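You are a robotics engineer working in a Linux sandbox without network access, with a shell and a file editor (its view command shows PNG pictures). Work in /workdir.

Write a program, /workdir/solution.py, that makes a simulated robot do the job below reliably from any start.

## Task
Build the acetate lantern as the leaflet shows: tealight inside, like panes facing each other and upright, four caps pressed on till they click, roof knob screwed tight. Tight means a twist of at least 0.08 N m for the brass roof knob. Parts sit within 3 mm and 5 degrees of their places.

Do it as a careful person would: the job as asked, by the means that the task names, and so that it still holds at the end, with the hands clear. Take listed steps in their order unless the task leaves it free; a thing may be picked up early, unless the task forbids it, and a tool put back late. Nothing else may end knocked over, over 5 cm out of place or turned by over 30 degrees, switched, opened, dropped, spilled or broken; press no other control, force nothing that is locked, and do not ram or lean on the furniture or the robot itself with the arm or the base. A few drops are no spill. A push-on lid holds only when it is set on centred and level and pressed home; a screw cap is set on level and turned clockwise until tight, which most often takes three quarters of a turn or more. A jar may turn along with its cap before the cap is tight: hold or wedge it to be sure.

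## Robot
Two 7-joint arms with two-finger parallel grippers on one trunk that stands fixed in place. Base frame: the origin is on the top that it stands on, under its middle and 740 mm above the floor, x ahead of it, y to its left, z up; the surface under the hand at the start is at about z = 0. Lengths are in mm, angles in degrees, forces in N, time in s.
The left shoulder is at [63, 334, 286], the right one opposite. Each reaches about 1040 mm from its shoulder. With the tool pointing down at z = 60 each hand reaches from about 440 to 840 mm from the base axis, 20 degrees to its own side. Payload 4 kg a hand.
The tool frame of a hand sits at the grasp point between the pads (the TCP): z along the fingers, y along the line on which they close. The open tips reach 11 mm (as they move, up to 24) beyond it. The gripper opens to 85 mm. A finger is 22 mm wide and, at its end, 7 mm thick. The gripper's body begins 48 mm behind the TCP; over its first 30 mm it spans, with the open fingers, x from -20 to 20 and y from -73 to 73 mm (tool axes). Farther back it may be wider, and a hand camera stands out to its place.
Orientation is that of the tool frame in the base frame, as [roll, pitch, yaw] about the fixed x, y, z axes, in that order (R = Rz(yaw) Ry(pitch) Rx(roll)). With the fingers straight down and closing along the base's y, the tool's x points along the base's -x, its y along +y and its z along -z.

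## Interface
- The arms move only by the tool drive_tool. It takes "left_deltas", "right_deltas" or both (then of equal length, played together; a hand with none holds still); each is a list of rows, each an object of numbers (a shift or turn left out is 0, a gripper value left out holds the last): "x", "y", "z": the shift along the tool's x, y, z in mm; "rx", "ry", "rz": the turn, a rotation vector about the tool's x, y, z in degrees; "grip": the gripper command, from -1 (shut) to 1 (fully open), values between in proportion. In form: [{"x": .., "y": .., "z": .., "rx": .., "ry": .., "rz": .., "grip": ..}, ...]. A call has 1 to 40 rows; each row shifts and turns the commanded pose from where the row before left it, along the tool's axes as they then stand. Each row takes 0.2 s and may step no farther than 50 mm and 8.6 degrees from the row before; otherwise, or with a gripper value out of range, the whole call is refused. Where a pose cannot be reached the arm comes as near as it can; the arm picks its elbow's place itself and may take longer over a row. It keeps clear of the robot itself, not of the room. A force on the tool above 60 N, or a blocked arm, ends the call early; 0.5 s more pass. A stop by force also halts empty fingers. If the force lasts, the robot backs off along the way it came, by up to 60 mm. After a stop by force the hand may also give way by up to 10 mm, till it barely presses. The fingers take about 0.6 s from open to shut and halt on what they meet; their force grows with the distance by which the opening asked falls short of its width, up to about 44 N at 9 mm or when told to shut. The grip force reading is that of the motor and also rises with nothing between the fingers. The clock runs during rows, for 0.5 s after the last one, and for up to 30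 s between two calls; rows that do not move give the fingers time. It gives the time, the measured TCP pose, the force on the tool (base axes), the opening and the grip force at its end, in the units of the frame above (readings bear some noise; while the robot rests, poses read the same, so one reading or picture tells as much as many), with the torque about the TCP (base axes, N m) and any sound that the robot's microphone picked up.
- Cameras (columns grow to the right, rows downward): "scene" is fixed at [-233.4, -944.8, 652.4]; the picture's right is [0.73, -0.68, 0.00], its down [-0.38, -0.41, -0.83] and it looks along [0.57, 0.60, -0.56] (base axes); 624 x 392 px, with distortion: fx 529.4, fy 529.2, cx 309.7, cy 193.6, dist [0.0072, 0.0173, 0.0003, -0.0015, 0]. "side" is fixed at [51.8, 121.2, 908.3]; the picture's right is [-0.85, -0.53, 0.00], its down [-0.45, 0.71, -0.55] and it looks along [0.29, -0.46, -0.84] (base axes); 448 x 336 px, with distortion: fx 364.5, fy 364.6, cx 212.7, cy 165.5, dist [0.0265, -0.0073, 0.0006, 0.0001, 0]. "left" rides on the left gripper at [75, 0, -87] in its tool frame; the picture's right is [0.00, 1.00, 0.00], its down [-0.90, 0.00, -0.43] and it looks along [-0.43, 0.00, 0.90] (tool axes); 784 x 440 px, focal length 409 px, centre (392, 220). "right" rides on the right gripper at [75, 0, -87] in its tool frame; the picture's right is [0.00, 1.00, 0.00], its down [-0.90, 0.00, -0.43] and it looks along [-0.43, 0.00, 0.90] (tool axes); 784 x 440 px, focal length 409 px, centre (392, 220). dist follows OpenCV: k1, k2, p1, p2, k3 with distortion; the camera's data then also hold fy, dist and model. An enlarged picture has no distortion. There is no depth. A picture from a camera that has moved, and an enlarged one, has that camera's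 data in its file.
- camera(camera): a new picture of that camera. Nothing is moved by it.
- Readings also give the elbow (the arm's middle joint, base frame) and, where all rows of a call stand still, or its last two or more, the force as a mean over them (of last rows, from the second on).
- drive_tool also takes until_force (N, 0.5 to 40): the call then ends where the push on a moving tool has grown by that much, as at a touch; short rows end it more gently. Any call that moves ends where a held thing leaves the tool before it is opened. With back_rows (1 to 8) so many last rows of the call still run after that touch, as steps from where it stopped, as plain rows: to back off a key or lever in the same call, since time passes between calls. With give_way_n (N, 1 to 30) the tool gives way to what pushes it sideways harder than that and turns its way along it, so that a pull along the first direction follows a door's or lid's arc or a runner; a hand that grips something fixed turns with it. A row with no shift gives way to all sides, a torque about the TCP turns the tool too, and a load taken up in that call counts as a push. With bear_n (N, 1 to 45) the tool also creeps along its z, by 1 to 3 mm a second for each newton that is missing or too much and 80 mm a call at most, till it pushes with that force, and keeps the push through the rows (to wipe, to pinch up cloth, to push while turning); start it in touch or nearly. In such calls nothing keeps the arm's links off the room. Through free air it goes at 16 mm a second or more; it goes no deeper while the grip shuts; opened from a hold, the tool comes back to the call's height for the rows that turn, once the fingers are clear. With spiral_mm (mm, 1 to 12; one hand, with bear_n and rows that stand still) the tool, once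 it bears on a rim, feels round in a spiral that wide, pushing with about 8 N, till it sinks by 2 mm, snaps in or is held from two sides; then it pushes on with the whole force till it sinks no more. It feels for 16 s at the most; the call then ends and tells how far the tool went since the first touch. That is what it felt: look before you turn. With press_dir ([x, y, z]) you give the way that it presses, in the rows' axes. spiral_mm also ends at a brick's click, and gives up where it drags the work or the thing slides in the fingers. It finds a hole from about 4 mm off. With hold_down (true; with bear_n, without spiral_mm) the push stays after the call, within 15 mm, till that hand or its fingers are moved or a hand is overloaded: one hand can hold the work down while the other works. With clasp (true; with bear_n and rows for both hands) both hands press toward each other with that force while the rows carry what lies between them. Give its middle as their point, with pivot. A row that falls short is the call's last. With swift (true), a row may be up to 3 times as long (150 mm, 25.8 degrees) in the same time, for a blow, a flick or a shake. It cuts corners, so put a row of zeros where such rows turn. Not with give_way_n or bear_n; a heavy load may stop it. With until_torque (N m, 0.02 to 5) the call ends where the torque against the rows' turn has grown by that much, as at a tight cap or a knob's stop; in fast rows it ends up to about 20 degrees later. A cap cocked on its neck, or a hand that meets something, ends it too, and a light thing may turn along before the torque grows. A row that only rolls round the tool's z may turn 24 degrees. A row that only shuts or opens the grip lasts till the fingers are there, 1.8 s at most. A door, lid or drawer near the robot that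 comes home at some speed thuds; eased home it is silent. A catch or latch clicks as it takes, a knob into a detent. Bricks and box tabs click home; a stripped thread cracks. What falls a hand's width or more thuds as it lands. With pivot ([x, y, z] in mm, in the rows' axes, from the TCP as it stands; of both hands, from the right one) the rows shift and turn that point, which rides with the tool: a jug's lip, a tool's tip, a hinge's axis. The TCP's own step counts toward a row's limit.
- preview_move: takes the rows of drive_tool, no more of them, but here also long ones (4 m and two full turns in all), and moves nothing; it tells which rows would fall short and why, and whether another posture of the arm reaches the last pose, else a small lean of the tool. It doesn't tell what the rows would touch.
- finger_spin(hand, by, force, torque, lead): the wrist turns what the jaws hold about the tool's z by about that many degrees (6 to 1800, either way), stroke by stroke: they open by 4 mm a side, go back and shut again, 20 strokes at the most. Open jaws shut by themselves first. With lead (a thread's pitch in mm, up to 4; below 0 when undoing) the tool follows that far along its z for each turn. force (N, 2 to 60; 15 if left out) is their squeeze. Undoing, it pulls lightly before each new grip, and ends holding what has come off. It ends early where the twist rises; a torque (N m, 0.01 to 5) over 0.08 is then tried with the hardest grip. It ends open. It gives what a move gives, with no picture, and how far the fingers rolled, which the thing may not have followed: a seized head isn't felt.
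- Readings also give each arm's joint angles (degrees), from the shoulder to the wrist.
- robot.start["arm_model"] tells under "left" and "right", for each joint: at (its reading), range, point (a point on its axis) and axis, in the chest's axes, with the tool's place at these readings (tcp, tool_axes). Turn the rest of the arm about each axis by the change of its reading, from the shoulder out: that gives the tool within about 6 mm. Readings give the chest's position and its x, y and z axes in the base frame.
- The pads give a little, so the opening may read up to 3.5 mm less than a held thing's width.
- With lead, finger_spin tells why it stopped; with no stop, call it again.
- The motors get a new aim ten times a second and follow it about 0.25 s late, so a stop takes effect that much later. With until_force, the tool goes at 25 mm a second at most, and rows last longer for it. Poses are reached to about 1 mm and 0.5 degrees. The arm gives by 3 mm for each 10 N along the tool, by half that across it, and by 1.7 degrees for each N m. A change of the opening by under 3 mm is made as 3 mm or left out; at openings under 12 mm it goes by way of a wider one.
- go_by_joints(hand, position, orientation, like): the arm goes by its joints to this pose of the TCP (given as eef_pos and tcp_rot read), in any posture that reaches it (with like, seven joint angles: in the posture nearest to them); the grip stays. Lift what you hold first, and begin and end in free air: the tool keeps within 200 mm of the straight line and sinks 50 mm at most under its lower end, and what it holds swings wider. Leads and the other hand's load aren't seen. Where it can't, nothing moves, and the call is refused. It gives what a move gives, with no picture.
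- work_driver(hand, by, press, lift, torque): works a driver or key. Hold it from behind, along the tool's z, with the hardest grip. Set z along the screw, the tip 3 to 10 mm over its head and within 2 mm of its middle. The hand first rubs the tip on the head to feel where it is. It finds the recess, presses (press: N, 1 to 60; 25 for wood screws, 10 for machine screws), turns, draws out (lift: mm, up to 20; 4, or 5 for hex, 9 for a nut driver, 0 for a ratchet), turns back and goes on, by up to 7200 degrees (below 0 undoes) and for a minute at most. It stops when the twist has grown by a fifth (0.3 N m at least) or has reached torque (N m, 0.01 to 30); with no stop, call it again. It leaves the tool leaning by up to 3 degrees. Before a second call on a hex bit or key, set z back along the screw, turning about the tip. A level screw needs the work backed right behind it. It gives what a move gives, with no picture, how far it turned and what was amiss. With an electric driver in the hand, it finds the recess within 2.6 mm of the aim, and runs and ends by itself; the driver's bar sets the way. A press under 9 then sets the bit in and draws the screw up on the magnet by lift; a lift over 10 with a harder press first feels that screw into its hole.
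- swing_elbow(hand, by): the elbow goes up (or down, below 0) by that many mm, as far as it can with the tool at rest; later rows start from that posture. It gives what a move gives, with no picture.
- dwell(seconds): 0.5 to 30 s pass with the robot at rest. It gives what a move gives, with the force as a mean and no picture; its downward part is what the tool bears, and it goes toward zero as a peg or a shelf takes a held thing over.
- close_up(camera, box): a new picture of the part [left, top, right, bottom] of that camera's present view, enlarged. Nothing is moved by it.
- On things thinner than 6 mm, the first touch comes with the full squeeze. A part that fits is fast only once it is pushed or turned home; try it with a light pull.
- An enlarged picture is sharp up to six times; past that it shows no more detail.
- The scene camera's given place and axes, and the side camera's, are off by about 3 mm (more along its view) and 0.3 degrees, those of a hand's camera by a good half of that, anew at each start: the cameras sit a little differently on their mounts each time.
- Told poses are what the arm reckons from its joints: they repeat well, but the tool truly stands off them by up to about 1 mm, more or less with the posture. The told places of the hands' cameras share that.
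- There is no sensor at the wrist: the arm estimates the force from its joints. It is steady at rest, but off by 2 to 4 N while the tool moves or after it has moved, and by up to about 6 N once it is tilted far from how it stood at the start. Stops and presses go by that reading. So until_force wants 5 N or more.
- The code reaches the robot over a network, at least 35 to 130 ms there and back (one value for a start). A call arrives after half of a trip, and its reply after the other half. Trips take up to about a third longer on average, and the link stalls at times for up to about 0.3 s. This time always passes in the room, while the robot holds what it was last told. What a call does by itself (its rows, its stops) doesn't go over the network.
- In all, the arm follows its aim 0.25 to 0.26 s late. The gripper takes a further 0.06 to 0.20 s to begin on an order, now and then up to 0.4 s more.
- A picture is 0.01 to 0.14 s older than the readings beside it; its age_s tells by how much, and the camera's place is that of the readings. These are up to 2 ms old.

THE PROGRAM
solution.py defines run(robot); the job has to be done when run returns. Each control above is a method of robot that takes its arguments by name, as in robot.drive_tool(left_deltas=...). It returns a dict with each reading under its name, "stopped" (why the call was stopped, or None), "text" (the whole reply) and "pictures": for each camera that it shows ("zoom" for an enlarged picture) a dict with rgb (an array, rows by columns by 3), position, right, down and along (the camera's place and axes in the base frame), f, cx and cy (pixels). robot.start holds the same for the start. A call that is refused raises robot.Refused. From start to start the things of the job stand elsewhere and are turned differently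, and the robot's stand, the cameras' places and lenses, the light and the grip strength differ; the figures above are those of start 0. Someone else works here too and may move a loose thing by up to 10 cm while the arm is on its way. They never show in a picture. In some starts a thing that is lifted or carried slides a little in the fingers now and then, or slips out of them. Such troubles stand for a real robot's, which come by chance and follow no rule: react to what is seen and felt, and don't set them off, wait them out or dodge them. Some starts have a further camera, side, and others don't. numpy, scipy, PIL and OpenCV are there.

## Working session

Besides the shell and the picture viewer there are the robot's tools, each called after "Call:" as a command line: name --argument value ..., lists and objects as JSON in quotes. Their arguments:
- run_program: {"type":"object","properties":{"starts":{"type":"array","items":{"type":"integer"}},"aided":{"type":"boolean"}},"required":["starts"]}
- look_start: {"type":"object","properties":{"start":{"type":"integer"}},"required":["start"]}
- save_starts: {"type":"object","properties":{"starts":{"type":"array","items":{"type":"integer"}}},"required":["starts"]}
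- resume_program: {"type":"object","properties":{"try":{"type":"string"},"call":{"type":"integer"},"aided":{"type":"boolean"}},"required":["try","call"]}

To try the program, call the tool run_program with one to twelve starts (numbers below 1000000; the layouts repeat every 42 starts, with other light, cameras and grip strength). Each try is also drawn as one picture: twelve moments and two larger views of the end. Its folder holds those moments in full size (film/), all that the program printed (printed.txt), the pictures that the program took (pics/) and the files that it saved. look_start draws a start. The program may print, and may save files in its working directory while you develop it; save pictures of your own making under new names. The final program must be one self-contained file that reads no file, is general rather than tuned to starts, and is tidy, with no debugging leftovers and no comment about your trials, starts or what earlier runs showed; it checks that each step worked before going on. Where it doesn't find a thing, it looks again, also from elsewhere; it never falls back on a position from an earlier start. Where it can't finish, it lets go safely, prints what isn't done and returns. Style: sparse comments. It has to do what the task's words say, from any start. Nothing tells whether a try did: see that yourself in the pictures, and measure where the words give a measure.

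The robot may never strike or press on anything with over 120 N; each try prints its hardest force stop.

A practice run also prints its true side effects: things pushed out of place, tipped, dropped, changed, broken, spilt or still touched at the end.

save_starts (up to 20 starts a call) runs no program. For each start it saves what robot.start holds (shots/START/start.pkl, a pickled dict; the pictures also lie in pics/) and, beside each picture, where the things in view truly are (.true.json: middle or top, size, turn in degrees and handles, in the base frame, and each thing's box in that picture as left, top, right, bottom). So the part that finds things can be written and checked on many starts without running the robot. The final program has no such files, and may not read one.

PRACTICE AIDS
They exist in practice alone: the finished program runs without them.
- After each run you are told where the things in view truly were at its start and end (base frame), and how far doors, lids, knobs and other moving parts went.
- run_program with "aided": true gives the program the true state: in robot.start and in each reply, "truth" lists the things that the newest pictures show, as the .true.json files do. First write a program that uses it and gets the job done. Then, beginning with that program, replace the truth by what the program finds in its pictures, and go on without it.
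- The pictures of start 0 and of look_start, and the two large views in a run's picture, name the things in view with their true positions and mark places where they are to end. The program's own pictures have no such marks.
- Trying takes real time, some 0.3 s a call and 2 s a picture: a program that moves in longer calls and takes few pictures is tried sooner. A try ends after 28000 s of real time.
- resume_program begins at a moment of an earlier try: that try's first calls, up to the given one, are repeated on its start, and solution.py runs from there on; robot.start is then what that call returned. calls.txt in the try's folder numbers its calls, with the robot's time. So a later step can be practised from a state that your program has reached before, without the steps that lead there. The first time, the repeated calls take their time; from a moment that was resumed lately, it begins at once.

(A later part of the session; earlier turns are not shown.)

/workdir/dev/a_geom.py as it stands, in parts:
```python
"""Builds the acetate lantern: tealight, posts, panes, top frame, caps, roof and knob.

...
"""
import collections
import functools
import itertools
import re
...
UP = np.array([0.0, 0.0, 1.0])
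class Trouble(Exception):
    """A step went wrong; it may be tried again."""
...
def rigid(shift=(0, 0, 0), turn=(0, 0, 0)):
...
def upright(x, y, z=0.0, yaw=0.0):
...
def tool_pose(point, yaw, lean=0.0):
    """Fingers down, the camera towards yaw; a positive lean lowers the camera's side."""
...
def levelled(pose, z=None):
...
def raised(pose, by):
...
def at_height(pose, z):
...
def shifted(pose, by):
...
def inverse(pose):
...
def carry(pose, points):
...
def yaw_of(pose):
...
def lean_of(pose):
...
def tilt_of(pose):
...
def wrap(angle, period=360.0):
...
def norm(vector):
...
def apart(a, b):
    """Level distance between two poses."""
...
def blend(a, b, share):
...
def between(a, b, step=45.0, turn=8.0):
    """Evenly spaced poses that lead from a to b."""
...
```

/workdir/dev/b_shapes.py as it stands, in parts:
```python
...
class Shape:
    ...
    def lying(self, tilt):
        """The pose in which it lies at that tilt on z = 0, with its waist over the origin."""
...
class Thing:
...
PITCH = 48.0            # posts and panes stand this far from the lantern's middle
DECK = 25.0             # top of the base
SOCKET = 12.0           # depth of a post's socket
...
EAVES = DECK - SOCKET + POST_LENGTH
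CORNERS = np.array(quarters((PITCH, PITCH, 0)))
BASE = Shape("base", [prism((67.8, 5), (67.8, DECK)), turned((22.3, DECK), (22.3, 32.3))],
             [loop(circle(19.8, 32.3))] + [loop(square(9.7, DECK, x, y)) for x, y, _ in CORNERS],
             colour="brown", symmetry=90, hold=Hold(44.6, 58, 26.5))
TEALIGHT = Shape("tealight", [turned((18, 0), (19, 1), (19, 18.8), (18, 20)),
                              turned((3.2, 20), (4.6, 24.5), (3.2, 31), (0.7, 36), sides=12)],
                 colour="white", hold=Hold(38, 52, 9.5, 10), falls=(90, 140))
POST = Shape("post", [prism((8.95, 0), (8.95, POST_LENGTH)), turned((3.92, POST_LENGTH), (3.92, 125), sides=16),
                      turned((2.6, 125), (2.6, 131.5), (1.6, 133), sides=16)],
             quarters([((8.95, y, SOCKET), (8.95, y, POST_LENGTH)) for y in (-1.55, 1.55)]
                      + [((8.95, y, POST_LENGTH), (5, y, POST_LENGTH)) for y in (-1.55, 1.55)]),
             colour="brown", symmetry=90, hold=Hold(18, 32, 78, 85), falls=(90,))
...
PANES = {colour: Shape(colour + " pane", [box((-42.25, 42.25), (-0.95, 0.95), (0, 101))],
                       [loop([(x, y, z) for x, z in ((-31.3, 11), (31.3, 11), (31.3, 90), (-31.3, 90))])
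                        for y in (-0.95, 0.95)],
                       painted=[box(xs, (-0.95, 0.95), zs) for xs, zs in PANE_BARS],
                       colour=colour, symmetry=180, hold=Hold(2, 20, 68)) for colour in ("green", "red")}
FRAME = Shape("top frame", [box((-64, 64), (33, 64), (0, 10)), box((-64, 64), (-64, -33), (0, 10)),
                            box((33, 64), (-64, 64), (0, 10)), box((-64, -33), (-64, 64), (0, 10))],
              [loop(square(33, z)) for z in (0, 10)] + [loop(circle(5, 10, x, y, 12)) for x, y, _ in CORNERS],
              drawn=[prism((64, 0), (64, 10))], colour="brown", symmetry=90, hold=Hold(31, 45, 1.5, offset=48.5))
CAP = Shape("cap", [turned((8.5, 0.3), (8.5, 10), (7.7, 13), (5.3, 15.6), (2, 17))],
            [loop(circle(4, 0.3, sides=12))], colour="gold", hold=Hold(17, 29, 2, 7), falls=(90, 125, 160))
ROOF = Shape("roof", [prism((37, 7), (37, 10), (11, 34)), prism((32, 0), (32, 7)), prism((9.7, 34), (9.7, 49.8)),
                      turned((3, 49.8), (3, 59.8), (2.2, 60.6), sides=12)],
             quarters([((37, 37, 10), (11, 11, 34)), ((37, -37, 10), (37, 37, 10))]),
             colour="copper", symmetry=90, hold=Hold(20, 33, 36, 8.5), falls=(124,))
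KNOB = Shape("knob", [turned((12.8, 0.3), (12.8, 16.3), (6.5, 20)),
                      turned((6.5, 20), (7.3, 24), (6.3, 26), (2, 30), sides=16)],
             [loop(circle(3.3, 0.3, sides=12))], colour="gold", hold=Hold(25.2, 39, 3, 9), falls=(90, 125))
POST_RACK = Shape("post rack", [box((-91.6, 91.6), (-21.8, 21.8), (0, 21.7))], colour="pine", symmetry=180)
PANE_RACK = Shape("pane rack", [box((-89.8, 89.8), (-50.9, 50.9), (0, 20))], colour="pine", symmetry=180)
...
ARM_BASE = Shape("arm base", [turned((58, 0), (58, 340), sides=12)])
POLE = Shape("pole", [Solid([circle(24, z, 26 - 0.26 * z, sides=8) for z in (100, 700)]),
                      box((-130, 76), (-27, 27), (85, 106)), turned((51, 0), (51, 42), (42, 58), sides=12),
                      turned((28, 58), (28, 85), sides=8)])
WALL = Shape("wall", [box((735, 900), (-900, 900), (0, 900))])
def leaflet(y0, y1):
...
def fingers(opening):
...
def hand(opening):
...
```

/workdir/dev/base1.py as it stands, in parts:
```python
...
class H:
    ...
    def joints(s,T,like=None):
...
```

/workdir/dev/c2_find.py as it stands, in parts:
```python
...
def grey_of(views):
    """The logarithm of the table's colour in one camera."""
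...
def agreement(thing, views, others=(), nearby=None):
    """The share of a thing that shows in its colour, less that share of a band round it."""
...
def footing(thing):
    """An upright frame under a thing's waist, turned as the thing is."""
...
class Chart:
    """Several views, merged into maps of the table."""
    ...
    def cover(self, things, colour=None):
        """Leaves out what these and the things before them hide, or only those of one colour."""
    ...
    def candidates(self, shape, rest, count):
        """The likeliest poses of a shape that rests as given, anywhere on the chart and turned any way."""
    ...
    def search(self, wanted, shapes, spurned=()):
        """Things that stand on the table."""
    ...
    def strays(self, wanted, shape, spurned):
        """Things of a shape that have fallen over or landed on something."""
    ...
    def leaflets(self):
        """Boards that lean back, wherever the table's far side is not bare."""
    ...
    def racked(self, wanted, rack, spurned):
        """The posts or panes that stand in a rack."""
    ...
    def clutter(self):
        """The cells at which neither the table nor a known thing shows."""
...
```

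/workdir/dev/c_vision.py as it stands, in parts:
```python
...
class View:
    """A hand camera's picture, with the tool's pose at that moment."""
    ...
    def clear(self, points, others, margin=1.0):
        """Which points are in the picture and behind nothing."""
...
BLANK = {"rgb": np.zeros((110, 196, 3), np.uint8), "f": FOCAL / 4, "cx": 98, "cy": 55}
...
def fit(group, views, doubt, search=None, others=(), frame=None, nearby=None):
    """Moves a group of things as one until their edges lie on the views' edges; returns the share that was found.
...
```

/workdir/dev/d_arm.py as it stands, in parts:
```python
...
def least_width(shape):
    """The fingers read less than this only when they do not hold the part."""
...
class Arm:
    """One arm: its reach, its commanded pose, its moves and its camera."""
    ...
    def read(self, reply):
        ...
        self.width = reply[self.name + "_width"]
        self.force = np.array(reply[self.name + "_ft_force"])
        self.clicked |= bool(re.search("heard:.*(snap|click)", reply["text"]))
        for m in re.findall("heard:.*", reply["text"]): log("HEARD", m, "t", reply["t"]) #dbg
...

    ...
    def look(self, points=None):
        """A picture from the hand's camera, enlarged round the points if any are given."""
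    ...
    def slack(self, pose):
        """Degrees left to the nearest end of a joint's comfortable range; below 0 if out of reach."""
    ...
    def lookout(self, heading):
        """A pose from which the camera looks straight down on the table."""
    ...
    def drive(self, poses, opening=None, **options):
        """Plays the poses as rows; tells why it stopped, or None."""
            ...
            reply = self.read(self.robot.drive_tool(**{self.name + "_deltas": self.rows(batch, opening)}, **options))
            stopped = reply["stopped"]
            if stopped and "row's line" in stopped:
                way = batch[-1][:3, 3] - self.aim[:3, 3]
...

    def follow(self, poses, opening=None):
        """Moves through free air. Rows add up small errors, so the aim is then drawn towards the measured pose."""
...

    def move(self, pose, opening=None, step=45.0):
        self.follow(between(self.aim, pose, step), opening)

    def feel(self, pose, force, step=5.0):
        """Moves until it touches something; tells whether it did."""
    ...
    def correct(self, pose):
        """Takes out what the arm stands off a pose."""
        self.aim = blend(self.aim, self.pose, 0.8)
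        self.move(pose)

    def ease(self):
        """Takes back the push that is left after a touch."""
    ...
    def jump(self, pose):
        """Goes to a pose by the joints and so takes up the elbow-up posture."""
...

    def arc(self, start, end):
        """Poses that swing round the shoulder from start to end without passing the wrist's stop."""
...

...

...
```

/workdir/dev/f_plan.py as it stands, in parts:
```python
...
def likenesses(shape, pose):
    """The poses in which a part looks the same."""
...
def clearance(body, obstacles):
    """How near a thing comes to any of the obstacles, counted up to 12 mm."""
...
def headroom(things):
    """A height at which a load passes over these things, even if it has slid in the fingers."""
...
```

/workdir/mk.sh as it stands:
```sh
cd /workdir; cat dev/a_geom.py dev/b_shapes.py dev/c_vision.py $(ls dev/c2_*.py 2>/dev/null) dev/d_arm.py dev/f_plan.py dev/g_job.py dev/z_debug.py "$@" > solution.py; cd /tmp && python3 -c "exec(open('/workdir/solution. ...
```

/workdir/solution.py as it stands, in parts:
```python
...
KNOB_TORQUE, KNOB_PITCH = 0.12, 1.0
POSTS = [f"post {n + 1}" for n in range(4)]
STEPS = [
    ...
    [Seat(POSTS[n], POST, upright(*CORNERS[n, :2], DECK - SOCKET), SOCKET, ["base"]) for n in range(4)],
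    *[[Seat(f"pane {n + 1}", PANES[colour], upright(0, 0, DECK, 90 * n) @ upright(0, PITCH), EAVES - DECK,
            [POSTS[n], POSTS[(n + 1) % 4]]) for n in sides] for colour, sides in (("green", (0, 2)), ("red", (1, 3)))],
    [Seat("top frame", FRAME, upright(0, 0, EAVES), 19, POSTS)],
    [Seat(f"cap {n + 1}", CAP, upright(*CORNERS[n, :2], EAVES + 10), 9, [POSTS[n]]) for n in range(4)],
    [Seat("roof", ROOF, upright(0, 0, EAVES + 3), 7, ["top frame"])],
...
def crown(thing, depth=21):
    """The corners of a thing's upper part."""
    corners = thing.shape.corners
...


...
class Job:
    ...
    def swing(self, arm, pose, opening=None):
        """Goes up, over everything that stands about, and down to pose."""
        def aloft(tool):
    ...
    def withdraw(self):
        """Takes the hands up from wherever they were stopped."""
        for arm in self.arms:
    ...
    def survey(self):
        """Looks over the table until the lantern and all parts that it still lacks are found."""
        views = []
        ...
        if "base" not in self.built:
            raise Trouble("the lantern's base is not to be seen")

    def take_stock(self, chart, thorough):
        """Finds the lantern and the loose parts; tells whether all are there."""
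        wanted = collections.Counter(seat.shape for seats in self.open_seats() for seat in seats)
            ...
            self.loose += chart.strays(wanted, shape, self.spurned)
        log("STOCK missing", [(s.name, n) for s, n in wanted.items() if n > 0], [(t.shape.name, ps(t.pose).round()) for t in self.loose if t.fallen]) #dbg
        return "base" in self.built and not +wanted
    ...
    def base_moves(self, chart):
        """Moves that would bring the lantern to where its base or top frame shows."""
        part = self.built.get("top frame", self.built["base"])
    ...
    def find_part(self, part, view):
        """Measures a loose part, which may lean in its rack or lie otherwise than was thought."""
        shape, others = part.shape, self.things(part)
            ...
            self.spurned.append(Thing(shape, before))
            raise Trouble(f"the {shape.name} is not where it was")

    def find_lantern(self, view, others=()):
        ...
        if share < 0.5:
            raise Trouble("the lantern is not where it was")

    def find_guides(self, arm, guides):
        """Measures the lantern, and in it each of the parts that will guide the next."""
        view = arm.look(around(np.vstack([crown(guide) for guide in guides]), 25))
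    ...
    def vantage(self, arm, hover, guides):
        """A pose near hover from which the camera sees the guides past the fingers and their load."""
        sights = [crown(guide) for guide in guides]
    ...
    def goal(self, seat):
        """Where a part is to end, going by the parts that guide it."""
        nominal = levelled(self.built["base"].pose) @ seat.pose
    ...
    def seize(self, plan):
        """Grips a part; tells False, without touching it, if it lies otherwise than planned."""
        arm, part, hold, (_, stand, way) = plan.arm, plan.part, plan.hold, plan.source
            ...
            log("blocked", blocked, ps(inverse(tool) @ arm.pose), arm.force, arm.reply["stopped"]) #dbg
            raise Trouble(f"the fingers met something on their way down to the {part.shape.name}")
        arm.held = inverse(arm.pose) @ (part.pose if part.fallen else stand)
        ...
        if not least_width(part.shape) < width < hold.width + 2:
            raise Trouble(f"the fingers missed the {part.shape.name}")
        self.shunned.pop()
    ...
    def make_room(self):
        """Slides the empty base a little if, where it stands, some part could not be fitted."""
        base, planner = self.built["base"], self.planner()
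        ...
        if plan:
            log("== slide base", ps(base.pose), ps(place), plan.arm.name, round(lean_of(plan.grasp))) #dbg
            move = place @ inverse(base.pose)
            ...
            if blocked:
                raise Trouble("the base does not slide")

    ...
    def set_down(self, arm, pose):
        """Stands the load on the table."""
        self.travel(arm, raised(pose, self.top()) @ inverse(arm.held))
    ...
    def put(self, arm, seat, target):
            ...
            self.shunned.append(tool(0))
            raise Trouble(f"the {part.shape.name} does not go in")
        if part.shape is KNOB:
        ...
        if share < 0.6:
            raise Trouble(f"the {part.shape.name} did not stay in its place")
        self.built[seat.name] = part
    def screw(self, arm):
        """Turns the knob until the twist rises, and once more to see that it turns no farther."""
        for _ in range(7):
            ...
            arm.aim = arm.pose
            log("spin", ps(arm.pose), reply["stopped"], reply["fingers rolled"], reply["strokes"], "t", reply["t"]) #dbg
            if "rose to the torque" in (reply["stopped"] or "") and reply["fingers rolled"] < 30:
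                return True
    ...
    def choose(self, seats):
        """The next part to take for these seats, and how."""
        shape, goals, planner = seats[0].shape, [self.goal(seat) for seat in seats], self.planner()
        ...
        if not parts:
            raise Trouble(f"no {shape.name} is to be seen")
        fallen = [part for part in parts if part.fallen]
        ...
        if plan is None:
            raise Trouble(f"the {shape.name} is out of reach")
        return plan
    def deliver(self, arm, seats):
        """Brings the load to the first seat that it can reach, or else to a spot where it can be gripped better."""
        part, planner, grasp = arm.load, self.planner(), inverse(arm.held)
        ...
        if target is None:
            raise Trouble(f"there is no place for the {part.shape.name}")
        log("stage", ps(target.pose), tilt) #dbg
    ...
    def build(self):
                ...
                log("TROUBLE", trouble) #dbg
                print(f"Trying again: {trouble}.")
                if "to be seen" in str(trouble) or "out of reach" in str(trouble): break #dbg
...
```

```bash
cd /workdir; cp -r dev /tmp/dev_028; python3 - <<'EOF'
import re
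p='dev/d_arm.py'; s=open(p).read()
s=s.replace('''        self.force = np.array(reply[self.name + "_ft_force"])
''','''        self.joints = reply[self.name + "_joint angles"]
        self.force = np.array(reply[self.name + "_ft_force"]) #dbg
''')
s=s.replace('''            stopped = reply["stopped"]
''','''            stopped = reply["stopped"] or ("out of reach" if "out of reach" in reply["text"] else None)
            if stopped == "out of reach": log("SHORT", re.findall(".*out of reach.*", reply["text"]), np.array(self.joints)) #dbg
''')
a=s.index('    def follow('); b=s.index('    def move(')
s=s[:a]+'''    def settle(self, share):
        """Rows add up small errors, so in free air the aim is drawn towards the measured pose."""
        if norm((self.pose - self.aim)[:3, 3]) > 3: log("MISS", self.name, ps(inverse(self.aim) @ self.pose), np.array(self.joints)) #dbg
        self.aim = blend(self.aim, self.pose, share)

    def follow(self, poses, opening=None):
        """Moves through free air."""
        far = norm((poses[-1] - self.aim)[:3, 3]) > 120
        if stopped := self.drive(poses, opening):
            raise Trouble(f"the {self.name} arm did not get there: {stopped}")
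        self.settle(0.8 if far else 0.45)

'''+s[b:]
s=s.replace('''        self.aim = blend(self.aim, self.pose, 0.8)
        self.move(pose)
''','''        self.settle(0.8)
        self.move(pose)
''')
s=s.replace('''    def arc(self, start, end):''','''    def straighten(self):
        """Takes back the elbow's drift, which would bring the shoulder's joints to their stops."""
        if abs(self.joints[2]) > 25:
            was = self.joints[2] #dbg
            self.read(self.robot.swing_elbow(hand=self.name, by=300))
            if abs(self.joints[2]) > 45: log("elbow", was, np.array(self.joints)) #dbg
        if abs(self.joints[2]) > 65 and self.aim[2, 3] > 370 and self.slack(self.aim) > 0:
            with contextlib.suppress(self.robot.Refused):
                self.jump(self.aim)

    def eased(self, pose):
        """The nearest pose with the hand upright and the arm half bent."""
        offset = pose[:2, 3] - self.shoulder[:2]
        place = self.shoulder[:2] + offset * np.clip(norm(offset), 380, 460) / norm(offset)
        return tool_pose((*place, pose[2, 3]), yaw_of(pose))

    def arc(self, start, end):''')
open(p,'w').write(s)

p='dev/a_geom.py'; s=open(p).read()
s=s.replace('import collections\n','import collections\nimport contextlib\n')
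open(p,'w').write(s)
EOF
cat > dev/g_job.py <<'EOF'


# ---------------------------------------------------------------- the job

# depth: how far a part goes down from where it would touch its guides' rims; play: how high it may read when home
Seat = collections.namedtuple("Seat", "name shape pose depth play guides")
POST_SPREAD = 0.2       # posts go this far outward in their sockets, which leaves the panes more room
RETRIES = [(0, 0), (0, 0), (0.8, 0), (-0.8, 0), (0, 0.7), (0, -0.7), (1.5, 0), (-1.5, 0), (0.8, 0.8), (-0.8, -0.8),
           (0.8, -0.8), (-0.8, 0.8)]
PATIENCE = 12
KNOB_TORQUE, KNOB_PITCH = 0.12, 1.0
POSTS = [f"post {n + 1}" for n in range(4)]
STEPS = [
    [Seat("tealight", TEALIGHT, upright(0, 0, DECK), 7.5, 4.5, ["base"])],
    [Seat(POSTS[n], POST, upright(*CORNERS[n, :2], DECK - SOCKET), SOCKET, 6, ["base"]) for n in range(4)],
    *[[Seat(f"pane {n + 1}", PANES[colour], upright(0, 0, DECK, 90 * n) @ upright(0, PITCH), EAVES - DECK, 30,
            [POSTS[n], POSTS[(n + 1) % 4]]) for n in sides] for colour, sides in (("green", (0, 2)), ("red", (1, 3)))],
    [Seat("top frame", FRAME, upright(0, 0, EAVES), 19, 5, POSTS)],
    [Seat(f"cap {n + 1}", CAP, upright(*CORNERS[n, :2], EAVES + 10), 8.4, 5.8, [POSTS[n]]) for n in range(4)],
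    [Seat("roof", ROOF, upright(0, 0, EAVES + 3), 7, 4, ["top frame"])],
    [Seat("knob", KNOB, upright(0, 0, EAVES + 53), 11, 13, ["roof"])],
]


def crown(thing, depth=21):
    """The corners of a thing's upper part."""
    corners = thing.shape.corners
    return carry(thing.pose, corners[corners[:, 2] > thing.shape.height - depth])


def around(points, margin):
    return np.vstack([points + margin * np.array(way) for way in ((1, 0, 0), (-1, 0, 0), (0, 1, 0), (0, -1, 0))])


class Fitting:
    """Brings an arm's load into its seat and makes it fast."""

    def __init__(self, job, arm, seat, target):
        self.job, self.arm, self.seat, self.part = job, arm, seat, arm.load
        self.guides = [job.built[name] for name in seat.guides]
        self.likeness = inverse(job.goal(seat)) @ target
        self.doubt_z = 0.7

    @property
    def goal(self):
        return self.job.goal(self.seat) @ self.likeness

    @property
    def height(self):
        return self.part.place[2] - self.goal[2, 3]

    def off(self): return ps(inverse(self.goal) @ self.part.pose) #dbg

    def tool(self, height, aside=(0, 0)):
        return self.goal @ upright(*aside, height) @ inverse(self.arm.held)

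    def lower(self, height, aside=(0, 0), force=6, step=1.3):
        """Goes down to a height; tells whether the part touched on the way."""
        touched = self.height > height - 4 and self.arm.feel(self.tool(height, aside), force, step)
        log("lower", height, touched, self.off(), self.arm.force) #dbg
        return touched

    def approach(self):
        job, arm, depth = self.job, self.arm, self.seat.depth
        job.travel(arm, job.vantage(arm, at_height(self.goal, job.top()) @ inverse(arm.held), self.guides))
        job.find_guides(arm, self.guides)
        above = at_height(self.tool(0), arm.aim[2, 3])
        arm.follow(between(arm.aim, above) + between(above, self.tool(min(self.height, depth + 35))))
        if self.lower(depth + 9, step=3):
            self.back_off()

    def sight(self):
        """Measures the part in the fingers and its guides in one picture."""
        job, rim = self.job, carry(self.goal, UP * self.seat.depth)[None]
        view = self.arm.look(np.vstack([around(self.part.corners, 4), around(rim, 32)]))
        job.find_load(self.arm, view, self.doubt_z)
        before = self.guides[0].pose.copy() #dbg
        doubt = 0.1 if self.part.shape is FRAME else 0.8
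        share = fit(self.guides, [view], (doubt, doubt, 0, 0, 0, doubt / 8), None, job.things())
        debug("near", view, self.guides, job.things(), share, ps(inverse(before) @ self.guides[0].pose)) #dbg
        log("sight", self.off()) #dbg

    def descend(self, aside):
        """Goes down until the part touches."""
        depth = self.seat.depth
        if self.lower(depth + 3, aside, step=3):
            return
        self.arm.settle(0.45)
        if self.lower(depth - 5, aside):
            return
        if self.part.shape is FRAME:
            # the pins have shoulders, on which the frame would stay without some circling
            angles = np.linspace(0, 6 * np.pi, 30)
            circling = [self.tool(12 - 0.45 * a, np.add(aside, (np.cos(a), np.sin(a))) * min(1, a)) for a in angles]
            if self.arm.drive(circling, until_force=9):
                return
        if self.height < 9 or not self.lower(4, force=9, step=5):
            outward = carry(inverse(self.goal), self.job.built["base"].place)[:2] * -POST_SPREAD / PITCH
            self.lower(-6, outward * (self.part.shape is POST))

    def is_home(self):
        """Tells whether the part went in; a cap is pressed till it clicks."""
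        arm, shape = self.arm, self.part.shape
        if self.height > self.seat.play:
            return False
        if shape is FRAME:
            arm.ease()
            self.sight()
            return self.part.corners[:, 2].max() - self.goal[2, 3] - shape.height < 6.5
        if shape is CAP:
            for force in (26, 34, 40):
                if not arm.clicked:
                    arm.feel(raised(arm.aim, -22), force, 2)
                    log("press", force, arm.clicked, self.off(), arm.force) #dbg
                    arm.ease()
            return arm.clicked
        return True

    def back_off(self):
        """Lifts the part off what it touched; a touch on the rim tells how low it hangs in the fingers."""
        arm, depth = self.arm, self.seat.depth
        if self.height > depth - 3:
            arm.held, self.doubt_z = arm.held @ upright(0, 0, depth - self.height), 0.1
            self.part.pose = arm.pose @ arm.held
        arm.move(raised(arm.aim, 7 + (max(0, depth - self.height) if depth < 20 else 0)), step=4)

    def screw(self):
        """Turns the knob until the twist rises, and once more to see that it turns no farther."""
        arm = self.arm
        for _ in range(7):
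            reply = arm.read(arm.robot.finger_spin(hand=arm.name, by=1800, force=20, torque=KNOB_TORQUE, lead=KNOB_PITCH))
            arm.aim = arm.pose
            log("spin", ps(arm.pose), reply["stopped"], reply["fingers rolled"], reply["strokes"], "t", reply["t"]) #dbg
            if "rose to the torque" in (reply["stopped"] or "") and reply["fingers rolled"] < 30:
                return True
        return False

    def run(self):
        job, arm, part = self.job, self.arm, self.part
        self.approach()
        arm.clicked = False
        for aside in RETRIES:
            self.sight()
            self.descend(aside)
            if self.is_home():
                break
            self.back_off()
        else:
            job.shunned.append(self.tool(0))
            raise Trouble(f"the {part.shape.name} does not go in")
        fast = part.shape is not KNOB or self.screw()
        arm.ease()
        job.let_go(arm)
        if not fast:
            raise Trouble("the knob does not get tight")
        if not job.inspect(arm, self.seat):
            raise Trouble(f"the {part.shape.name} did not stay in its place")


class Job:
    def __init__(self, robot):
        self.robot = robot
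        self.arms = [Arm(robot, name) for name in ("left", "right")]
        self.fixed = [Thing(ARM_BASE, upright(*arm.shoulder[:2])) for arm in self.arms] + [Thing(POLE, np.eye(4))]
        self.backdrop, self.clutter = [], None
        self.loose, self.built = [], {}
        self.spurned, self.shunned = [], []     # finds that were not borne out, and tool poses that failed

    def things(self, *but):
        return [thing for thing in self.loose + list(self.built.values()) if thing not in but]

    def top(self):
        return headroom(self.things())

    def planner(self):
        return Planner(self.arms, self.fixed + self.backdrop + self.things(), self.clutter, self.shunned)

    def open_seats(self):
        return [seats for step in STEPS if (seats := [seat for seat in step if seat.name not in self.built])]

    # ------------------------------------------------------------ moving about

    def comfort(self, arm, poses):
        """Above 0 if the arm reaches these poses with the hand clear of the robot and the backdrop."""
        hands = [Thing(hand(round(arm.width)), pose) for pose in poses]
        return min(*map(arm.slack, poses), *(clearance(body, self.fixed + self.backdrop) - 5 for body in hands))

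    def travel(self, arm, pose, opening=None):
        for other in self.arms:
            if other is not arm and not other.parked:
                self.park(other)
        self.swing(arm, pose, opening)

    def swing(self, arm, pose, opening=None):
        """Goes up, over everything that stands about, and down to pose."""
        def aloft(tool):
            points = carry(tool, hand(2).corners)
            if arm.load:
                points = np.vstack([points, carry(tool @ arm.held, arm.load.shape.corners)])
            return raised(tool, max(0.0, self.top() - points[:, 2].min()))

        start, end = aloft(arm.aim), aloft(pose)
        way = arm.arc(start, end)
        if self.comfort(arm, way) < min(0, self.comfort(arm, [start, end])) - 2:
            first, second = aloft(arm.eased(start)), aloft(arm.eased(end))
            way = max(way, arm.arc(start, first) + arm.arc(first, second) + arm.arc(second, end),
                      key=lambda poses: self.comfort(arm, poses))
            log("detour", len(way), self.comfort(arm, way)) #dbg
        rise = (between(arm.aim, start) + [start]) * bool(start[2, 3] > arm.aim[2, 3] + 1)
        fall = ([end] + between(end, pose)) * bool(end[2, 3] > pose[2, 3] + 1)
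        arm.follow(rise + way + fall, None if arm.load else opening)
        arm.straighten()

    def park(self, arm):
        self.swing(arm, arm.lookout(60 * arm.outward), 85)
        arm.parked = True

    def unfold(self):
        for arm in self.arms:
            arm.move(at_height(arm.aim, 380))
        for arm in self.arms[::-1]:
            arm.jump(arm.lookout(-60))
        self.arms[1].parked = True

    def withdraw(self):
        """Takes the hands up from wherever they were stopped."""
        for arm in self.arms:
            arm.read(self.robot.dwell(seconds=0.5))
            arm.aim = arm.pose
            if not arm.parked:
                if not arm.load:
                    arm.grip(min(85, max(arm.width + 8, arm.opening)))
                below = arm.aim[2, 3] - arm.load.corners[:, 2].min() if arm.load else 25
                height = max(arm.aim[2, 3] + 20, self.top() + below + 10)
                if arm.drive(between(arm.aim, at_height(arm.aim, height), 15)):
                    arm.drive(arm.arc(arm.aim, at_height(arm.eased(arm.aim), height + 40)))

    # ------------------------------------------------------------ looking over the table

    def survey(self):
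        """Looks over the table until the lantern and all parts that it still lacks are found."""
        views = []
        for headings in ((-60, -20, 20, 60), (40, 0, -40, -85)):
            for arm in self.arms:
                fresh = []
                for heading in headings:
                    self.travel(arm, arm.lookout(heading), 85)
                    arm.parked = heading == 60 * arm.outward
                    fresh.append(arm.look())
                if arm.grey is None:
                    arm.grey = grey_of(fresh)
                for view in fresh:
                    view.grey = arm.grey
                views += fresh
            dump_survey(views, self) #dbg
            if self.take_stock(Chart(views), len(views) > 8):
                break
        if "base" not in self.built:
            raise Trouble("the lantern's base is not to be seen")

    def take_stock(self, chart, thorough):
        """Finds the lantern and the loose parts; tells whether all are there."""
        wanted = collections.Counter(seat.shape for seats in self.open_seats() for seat in seats)
        wanted.subtract(arm.load.shape for arm in self.arms if arm.load)
        chart.cover(self.fixed)
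        self.backdrop = [Thing(WALL, np.eye(4)), *chart.leaflets()]
        self.find_base(chart)
        racks = chart.search(collections.Counter([PANE_RACK]), [PANE_RACK])
        racks += chart.search(collections.Counter([POST_RACK]), [POST_RACK])
        self.loose = racks + [part for rack in racks for part in chart.racked(wanted, rack, self.spurned)]
        self.loose += chart.search(wanted, [FRAME, ROOF, POST], self.spurned)
        self.loose += chart.search(wanted, [TEALIGHT, CAP, KNOB], self.spurned)
        self.clutter = chart.clutter()
        for shape in list(+wanted) * thorough:
            self.loose += chart.strays(wanted, shape, self.spurned)
        log("STOCK missing", [(s.name, n) for s, n in wanted.items() if n > 0], [(t.shape.name, ps(t.pose).round()) for t in self.loose if t.fallen]) #dbg
        return "base" in self.built and not +wanted

    def find_base(self, chart):
        if not self.built:
            for base in chart.search(collections.Counter([BASE]), [BASE]):
                self.built["base"] = base
            return
        lantern = list(self.built.values())
        known = [thing.pose for thing in lantern]
        best = None
        for move in [np.eye(4)] + self.base_moves(chart):
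            for thing, pose in zip(lantern, known):
                thing.pose = move @ pose
            share = fit(lantern, chart.views, (6, 6, 0, 0, 0, 4), {0: 8, 1: 8, 5: 5}, chart.known)
            log("   lantern", ps(lantern[0].pose), share) #dbg
            if best is None or share > best[0] + 0.03:
                best = share, [thing.pose for thing in lantern]
        for thing, pose in zip(lantern, best[1]):
            thing.pose = pose
        chart.cover(lantern)

    def base_moves(self, chart):
        """Moves that would bring the lantern to where its base or top frame shows."""
        part = self.built.get("top frame", self.built["base"])
        was = levelled(part.pose)
        return [pose @ inverse(was) for thing in chart.candidates(part.shape, upright(0, 0, was[2, 3]), 3)
                for pose in likenesses(part.shape, thing.pose)
                if apart(pose, was) < 160 and abs(wrap(yaw_of(pose) - yaw_of(was))) < 70]

    # ------------------------------------------------------------ looking closely

    def look_twice(self, arm, points):
        """Pictures from beside the hand's place, where a pane does not show edge on, and from the place itself."""
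        place = arm.aim
        arm.move(max((shifted(place, side * place[:3, 1]) for side in (80, -80, 50, -50)),
                     key=lambda pose: min(2, self.comfort(arm, [pose]))))
        beside = arm.look(points)
        arm.move(place)
        return [beside, arm.look(points)]

    def find_part(self, part, views):
        """Measures a loose part, which may lean in its rack or lie otherwise than was thought."""
        shape, others = part.shape, self.things(part)

        def trial(pose, turn, tilt=0.0):
            part.pose = pose
            share = fit([part], views, (4, 4, 0.5, tilt, 0, max(turn, 3 * bool(shape.symmetry))),
                        {0: 7, 1: 7, 5: turn} if turn else {0: 7, 1: 7}, others, raised(footing(part), 7))
            colour = agreement(part, views, others)
            return share + 0.3 * colour - 0.05 * part.fallen, share, colour, part.pose

        before, stand = part.pose, footing(part)
        if shape in PANES.values():
            trials = [trial(before @ rigid((0, 0, 7), (tilt, 0, 0)) @ upright(0, 0, -7), 0, 0.7) for tilt in (-2, -1, 0, 1, 2)]
        else:
            trials = [trial(before, 12 * part.fallen)]
        if shape.falls and (part.fallen or trials[0][1] < 0.85):
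            turns = range(0, 360, 24) if shape is not POST else [0] * part.fallen
            trials += [trial(stand @ upright(0, 0, 0, yaw) @ shape.lying(tilt), 12) for tilt in shape.falls for yaw in turns]
            trials += [trial(stand, 0)]
        _, share, colour, part.pose = max(trials, key=lambda entry: entry[0])
        debug("take", views, [part], others, share, colour, ps(inverse(before) @ part.pose), np.sort([t[0] for t in trials])[::-1][:5]) #dbg
        if share < 0.65 or colour < 0.2:
            self.spurned.append(Thing(shape, before))
            raise Trouble(f"the {shape.name} is not where it was")

    def find_lantern(self, views, others=()):
        group = list(self.built.values())
        before = group[0].pose.copy() #dbg
        share = fit(group, views, (4, 4, 0.3, 0, 0, 2), {0: 5, 1: 5}, [*self.things(), *others])
        debug("lantern", views, group, [*self.things(), *others], share, ps(inverse(before) @ group[0].pose)) #dbg
        if share < 0.5:
            raise Trouble("the lantern is not where it was")

    def find_guides(self, arm, guides):
        """Measures the lantern, and in it each of the parts that will guide the next."""
        view = arm.look(around(np.vstack([crown(guide) for guide in guides]), 25))
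        self.find_lantern([view])
        for guide in guides:
            if guide.shape is not BASE:
                before = guide.pose.copy() #dbg
                share = fit([guide], [view], (0.6, 0.6, 0, 0.2, 0.2, 1), None, self.things(), raised(guide.pose, guide.shape.height - 15))
                debug("guide", view, [guide], self.things(), share, ps(inverse(before) @ guide.pose)) #dbg
        if len(guides) == 4: log("pins", carry(inverse(self.goal(STEPS[4][0])), [carry(g.pose, UP * 125) for g in guides])[:, :2] - CORNERS[:, :2]) #dbg

    def find_load(self, arm, view, doubt_z):
        """Measures how the load sits in the fingers; it may have slid down, and the frame may have tipped."""
        load, shape, seen = arm.load, arm.load.shape, view.tool @ arm.held
        side = np.sign(inverse(arm.held)[1, 3])
        grip = rigid((0, side * shape.hold.offset, min(shape.hold.tips + 10, shape.height / 2 + shape.hold.tips)))
        doubt = np.array([1, 0.3, doubt_z, 0.1, 0.3, 0.2 * bool(shape.symmetry)])
        guesses = [(np.eye(4), doubt)]
        if shape in PANES.values():
            doubt[0] = 0.3
        else:
            guesses += [(upright(0, 0, -drop), np.maximum(doubt, (0, 0, 1.5, 0, 0, 0)))
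                        for drop in np.arange(3, min(25, shape.height - shape.hold.tips), 3)]
        if shape is FRAME:
            guesses += [(rigid(turn=(rx, ry, 0)), np.maximum(doubt, (0, 0, 1, 1.5, 1.5, 0)))
                        for rx in (-6, -3, 0, 3, 6) for ry in (-3, 0, 3)]
        trials = []
        for change, doubt in guesses:
            load.pose = seen @ grip @ change @ inverse(grip)
            share = fit([load], [view], doubt, {0: 2 * doubt[0], 1: 1, 2: 2 * bool(doubt[2] > 1)}, self.things(),
                        load.pose @ grip, nearby=1)
            trials.append((share - 0.06 * bool(trials), load.pose))
            if trials[0][0] > 0.9:
                break
        share, load.pose = max(trials, key=lambda trial: trial[0])
        debug("load", view, [load], self.things(), share, ps(inverse(seen) @ load.pose), np.array([t[0] for t in trials]), "t", arm.reply["t"]) #dbg
        arm.held = inverse(view.tool) @ load.pose
        view.nearby[1].pose = load.pose

    def inspect(self, arm, seat):
        """Looks from two sides whether a part sits in the seat, and if so counts it as built."""
        part = Thing(seat.shape, self.goal(seat))
        views = self.look_twice(arm, around(np.vstack([part.corners, *(crown(self.built[name]) for name in seat.guides)]), 8))
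        self.find_lantern(views, [part])
        trials = []
        for height in (0, 5, 10):
            part.pose = raised(self.goal(seat), height)
            share = fit([part], views, (1.5, 1.5, 1.5, 0.05, 0.05, 2 * bool(part.shape.symmetry)), {0: 2, 1: 2, 2: 2}, self.things())
            trials.append((share - 0.05 * bool(height), part.pose))
        share, part.pose = max(trials, key=lambda trial: trial[0])
        off = (inverse(self.goal(seat)) @ part.pose)[:3, 3]
        debug("check", views, [part], self.things(), share, agreement(part, views, self.things()), off, np.array([t[0] for t in trials])) #dbg
        if share < 0.6 or norm(off) > 3.5:
            return False
        self.built[seat.name] = part
        part.pose = at_height(part.pose, self.goal(seat)[2, 3])
        return True

    def vantage(self, arm, hover, guides):
        """A pose near hover from which the camera sees the guides past the fingers and their load."""
        sights = [crown(guide) for guide in guides]
        opening = round(arm.width) if arm.load else 85
        best = None
        for ahead, aside, up in itertools.product((0, 35, 70), (0, 40, -40, 85, -85, 130, -130), (0, 45)):
            tool = shifted(hover, carry(upright(0, 0, 0, yaw_of(hover)), (ahead, aside, up)))
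            if self.comfort(arm, [tool]) < 0:
                continue
            view = View(BLANK, tool, arm.mount, opening, load=arm.load and Thing(arm.load.shape, tool @ arm.held))
            seen = [min(0.75, view.clear(points, view.nearby, 3).mean()) for points in sights]
            merit = min(seen) + np.mean(seen) - norm(np.array([ahead, aside, up])) / 250
            if best is None or merit > best[0]:
                best = merit, tool
        return best[1] if best else hover

    def goal(self, seat):
        """Where a part is to end, going by the parts that guide it."""
        nominal = levelled(self.built["base"].pose) @ seat.pose
        if seat.guides == ["base"]:
            return nominal
        places = np.array([carry(self.built[name].pose, (0, 0, self.built[name].shape.height - 15))
                           for name in seat.guides])
        if len(places) == 1:
            yaw = wrap(yaw_of(self.built[seat.guides[0]].pose) - yaw_of(nominal), 90)
        else:
            spokes = carry(inverse(nominal), places) - carry(inverse(nominal), places.mean(0))
            yaw = np.mean(wrap(np.degrees(np.arctan2(spokes[:, 1], spokes[:, 0])), 45))
        return upright(*places.mean(0)[:2], nominal[2, 3], yaw_of(nominal) + yaw)

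    # ------------------------------------------------------------ handling parts

    def seize(self, plan):
        """Grips a part; tells False, without touching it, if it lies otherwise than planned."""
        arm, part, hold, (_, stand, way) = plan.arm, plan.part, plan.hold, plan.source
        if not part.fallen:
            part.pose = stand
        expected, tool = part.pose, stand @ plan.grasp
        self.travel(arm, shifted(tool, way * max(60, self.top() + 20 - tool[2, 3])), hold.opening)
        points = around(part.corners, 14 + 10 * part.fallen)
        twice = part.fallen or part.shape in PANES.values()
        self.find_part(part, self.look_twice(arm, points) if twice else [arm.look(points)])
        if part.pose[:3, 2] @ expected[:3, 2] < 0.97:
            return False
        stand = at_height(footing(part) @ inverse(footing(Thing(part.shape, expected))) @ stand, stand[2, 3])
        tool = stand @ plan.grasp
        self.shunned.append(tool)
        arm.move(shifted(tool, way * (arm.aim[2, 3] - tool[2, 3])))
        poised = shifted(tool, way * (part.corners[:, 2].max() - stand[2, 3] - hold.tips + 12))
        blocked = arm.feel(poised, 9)
        if not blocked:
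            arm.correct(poised)
        if blocked or arm.feel(tool, 9):
            log("blocked", blocked, ps(inverse(tool) @ arm.pose), arm.force, arm.reply["stopped"]) #dbg
            raise Trouble(f"the fingers met something on their way down to the {part.shape.name}")
        arm.held = inverse(arm.pose) @ (part.pose if part.fallen else stand)
        arm.held[1, 3] = plan.grasp[1, 3]
        width = arm.grip(0)
        log("grip", width, "err", ps(inverse(tool) @ arm.pose), arm.force, "t", arm.reply["t"]) #dbg
        if not least_width(part.shape) < width < hold.width + 2:
            raise Trouble(f"the fingers missed the {part.shape.name}")
        self.shunned.pop()
        arm.load = part
        return True

    def lift(self, arm, way):
        self.loose.remove(arm.load)
        arm.move(shifted(arm.aim, way * 22), step=8)
        if way is not UP:
            arm.move(shifted(arm.aim, way * max(0, self.top() - arm.load.place[2])))

    def make_room(self):
        """Slides the empty base a little if, where it stands, some part could not be fitted."""
        base, planner = self.built["base"], self.planner()
        place = planner.better_place(base, [step for step in STEPS if step[0].shape is not KNOB])
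        plan = place is not None and planner.carries([base], [place]).get((0, 0))
        if plan:
            log("== slide base", ps(base.pose), ps(place), plan.arm.name, round(lean_of(plan.grasp))) #dbg
            move = place @ inverse(base.pose)
            self.seize(plan)
            blocked = plan.arm.feel(move @ plan.arm.aim, 12)
            self.let_go(plan.arm)
            self.find_lantern([plan.arm.look()])
            if blocked:
                raise Trouble("the base does not slide")

    def let_go(self, arm):
        part, arm.load = arm.load, None
        arm.grip(max(part.shape.hold.opening, arm.width + 12))
        arm.move(raised(arm.aim, max(70, headroom(self.things() + [part]) + 20 - arm.aim[2, 3])))
        return part

    def set_down(self, arm, pose):
        """Stands the load on the table."""
        self.travel(arm, raised(pose, self.top()) @ inverse(arm.held))
        self.find_load(arm, arm.look(around(arm.load.corners, 25)), 0.7)
        if not arm.feel(raised(pose, 10) @ inverse(arm.held), 6):
            arm.feel(raised(pose, -5) @ inverse(arm.held), 6, 1.3)
        arm.ease()
        part = self.let_go(arm)
        part.pose = at_height(footing(part), 0)
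        self.loose.append(part)

    # ------------------------------------------------------------ the whole job

    def choose(self, seats):
        """The next part to take for these seats, and how."""
        shape, goals, planner = seats[0].shape, [self.goal(seat) for seat in seats], self.planner()
        parts = [thing for thing in self.loose if thing.shape is shape]
        if not parts:
            raise Trouble(f"no {shape.name} is to be seen")
        fallen = [part for part in parts if part.fallen]
        if fallen:
            plan = planner.righting(fallen[0], planner.stages(shape, goals))
        else:
            plan = planner.pairing(parts, goals) or planner.staging(parts, goals)
        if plan is None:
            raise Trouble(f"the {shape.name} is out of reach")
        return plan

    def deliver(self, arm, seats):
        """Brings the load to the first seat that it can reach, or else to a spot where it can be gripped better."""
        part, planner, grasp = arm.load, self.planner(), inverse(arm.held)
        goals = [self.goal(seat) for seat in seats]
        for seat, goal in zip(seats, goals):
            if part.shape is not KNOB or tilt_of(grasp) < 5:
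                if target := planner.stance(arm, part, likenesses(part.shape, goal), grasp):
                    return Fitting(self, arm, seat, target.pose).run()
        spots = planner.stages(part.shape, goals)
        target, tilt = planner.release(arm, part, arm.held, arm.width + 12, spots)
        if target is None:
            raise Trouble(f"there is no place for the {part.shape.name}")
        log("stage", ps(target.pose), tilt) #dbg
        return self.set_down(arm, target.pose)

    def advance(self, seats):
        dump_state(self) #dbg
        arm = next((arm for arm in self.arms if arm.load), None)
        if arm is None:
            plan = self.choose(seats)
            arm = plan.arm
            log("==", seats[plan.goal or 0].name if plan.goal is not None else seats[0].shape.name, arm.name, round(lean_of(plan.grasp)), round(plan.cost, 1), plan.source.way, "t", arm.reply["t"]) #dbg
            if plan.goal is not None:
                seats = [seats[plan.goal]]
            if plan.part.shape is FRAME:
                self.survey_posts(arm, seats[0])
            if not self.seize(plan):
                return
            self.lift(arm, plan.source.way)
        self.deliver(arm, seats)

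    def survey_posts(self, arm, seat):
        guides = [self.built[name] for name in seat.guides]
        offset = self.goal(seat)[:2, 3] - arm.shoulder[:2]
        hover = tool_pose((*self.goal(seat)[:2, 3], self.top() + 45), np.degrees(np.arctan2(offset[1], offset[0])))
        self.travel(arm, self.vantage(arm, hover, guides), 85)
        self.find_guides(arm, guides)

    def work(self):
        self.survey()
        if len(self.built) == 1 and not any(arm.load for arm in self.arms):
            self.make_room()
        for _ in range(60):
            if self.open_seats():
                self.advance(self.open_seats()[0])

    def build(self):
        self.unfold()
        for attempt in range(PATIENCE):
            try:
                if attempt:
                    self.withdraw()
                self.work()
                break
            except (Trouble, self.robot.Refused) as trouble:
                log("TROUBLE", trouble) #dbg
                dump_state(self) #dbg
                print(f"Trying again: {trouble}.")
                if "to be seen" in str(trouble) or "is out of reach" in str(trouble) or attempt > 4: break #dbg
        for arm in self.arms:
            with contextlib.suppress(Trouble):
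                self.park(arm)
        log("END", [seat.name for seats in self.open_seats() for seat in seats]) #dbg


def run(robot):
    if resumed(robot): return #dbg
    Job(robot).build()
EOF
cat > dev/z_debug.py <<'EOF'


import pickle, time, os, glob, warnings #dbg
warnings.filterwarnings("ignore", message="Gimbal") #dbg
np.set_printoptions(precision=2, suppress=True, linewidth=170) #dbg
def ps(T): return np.r_[T[:3,3],Rotation.from_matrix(T[:3,:3]).as_euler('xyz',degrees=True)] #dbg
_n=[0]; _f=open('log.txt','w') #dbg
def log(*a): #dbg
    s=' '.join(('%.2f'%x if isinstance(x,float) else '['+' '.join('%.2f'%v for v in x.ravel())+']' if isinstance(x,np.ndarray) else str(x)) for x in a) #dbg
    _f.write(s+'\n'); _f.flush() #dbg
def debug(tag,views,things,others,*info): #dbg
    views=views if isinstance(views,list) else [views] #dbg
    for k,view in enumerate(views): #dbg
        _n[0]+=1 #dbg
        pickle.dump(dict(tag=tag,png=cv2.imencode('.png',view.rgb)[1],f=view.f,c=view.centre+.5,tool=view.tool,mount=inverse(view.tool)@view.camera,opening=view.opening,grey=view.grey,things=[(t.shape.name,t.pose) for t in things],others=[(t.shape.name,t.pose) for t in others if t not in things]),open('d%03d.pkl'%_n[0],'wb')) #dbg
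    log(' ',_n[0],tag,things[0].shape.name if things else '',*info) #dbg
_s=[0] #dbg
def dump_survey(views,job): #dbg
    _s[0]+=1 #dbg
    pickle.dump(dict(views=[(cv2.imencode('.png',v.rgb)[1],v.f,v.centre+.5,v.tool,inverse(v.tool)@v.camera,v.opening,v.grey,[(t.shape.name,t.pose) for t in v.nearby[1:]]) for v in views],built={k:(t.shape.name,t.pose) for k,t in job.built.items()},loads=[a.load.shape.name for a in job.arms if a.load]),open('s%02d.pkl'%_s[0],'wb')) #dbg
def _shapes(): return {s.name:s for s in [v for v in globals().values() if isinstance(v,Shape)]+list(PANES.values())} #dbg
def _enc(t): return (t.shape.name,t.pose,np.ptp(t.shape.corners[:,1])) #dbg
def _dec(e): return leaflet(e[1][1,3]-e[2]/2,e[1][1,3]+e[2]/2) if e[0]=='leaflet' else Thing(_shapes()[e[0]],e[1]) #dbg
def dump_state(job): #dbg
    t=max(a.reply['t'] for a in job.arms) #dbg
    arms=[{**{k:v for k,v in a.__dict__.items() if k not in('robot','load','reply')},'load':a.load and _enc(a.load),'reply':{k:v for k,v in a.reply.items() if k!='pictures'}} for a in job.arms] #dbg
    d={k:v for k,v in job.__dict__.items() if k not in('robot','arms','fixed','backdrop','loose','spurned','built')} #dbg
    pickle.dump(dict(arms=arms,plain=d,lists={k:[_enc(x) for x in getattr(job,k)] for k in('fixed','backdrop','loose','spurned')},built={k:_enc(v) for k,v in job.built.items()}),open('j%07.1f.pkl'%t,'wb')) #dbg
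    log('state',t) #dbg
def load_state(f,robot): #dbg
    d=pickle.load(open(f,'rb')); job=Job.__new__(Job); job.robot=robot; job.__dict__.update(d['plain']); job.arms=[] #dbg
    for k,v in d['lists'].items(): setattr(job,k,[_dec(e) for e in v]) #dbg
    job.built={k:_dec(e) for k,e in d['built'].items()} #dbg
    for e in d['arms']: #dbg
        a=Arm.__new__(Arm); a.__dict__.update(e); a.robot=robot; a.load=e['load'] and _dec(e['load']); job.arms.append(a) #dbg
    return job #dbg
def resumed(robot): #dbg
    if robot.start['t']<1: return False #dbg
    cfg=open('/workdir/resume.txt').read() #dbg
    folder,code=cfg.split('\n',1) #dbg
    f=min(glob.glob('/workdir/runs/%s/j*.pkl'%folder),key=lambda f:abs(float(os.path.basename(f)[1:-4])-robot.start['t'])) #dbg
    log('resume',f,robot.start['t']) #dbg
    exec(code,dict(globals(),job=load_state(f,robot),robot=robot)) #dbg
    return True #dbg
EOF
sh mk.sh
```

```text
(no output)
```

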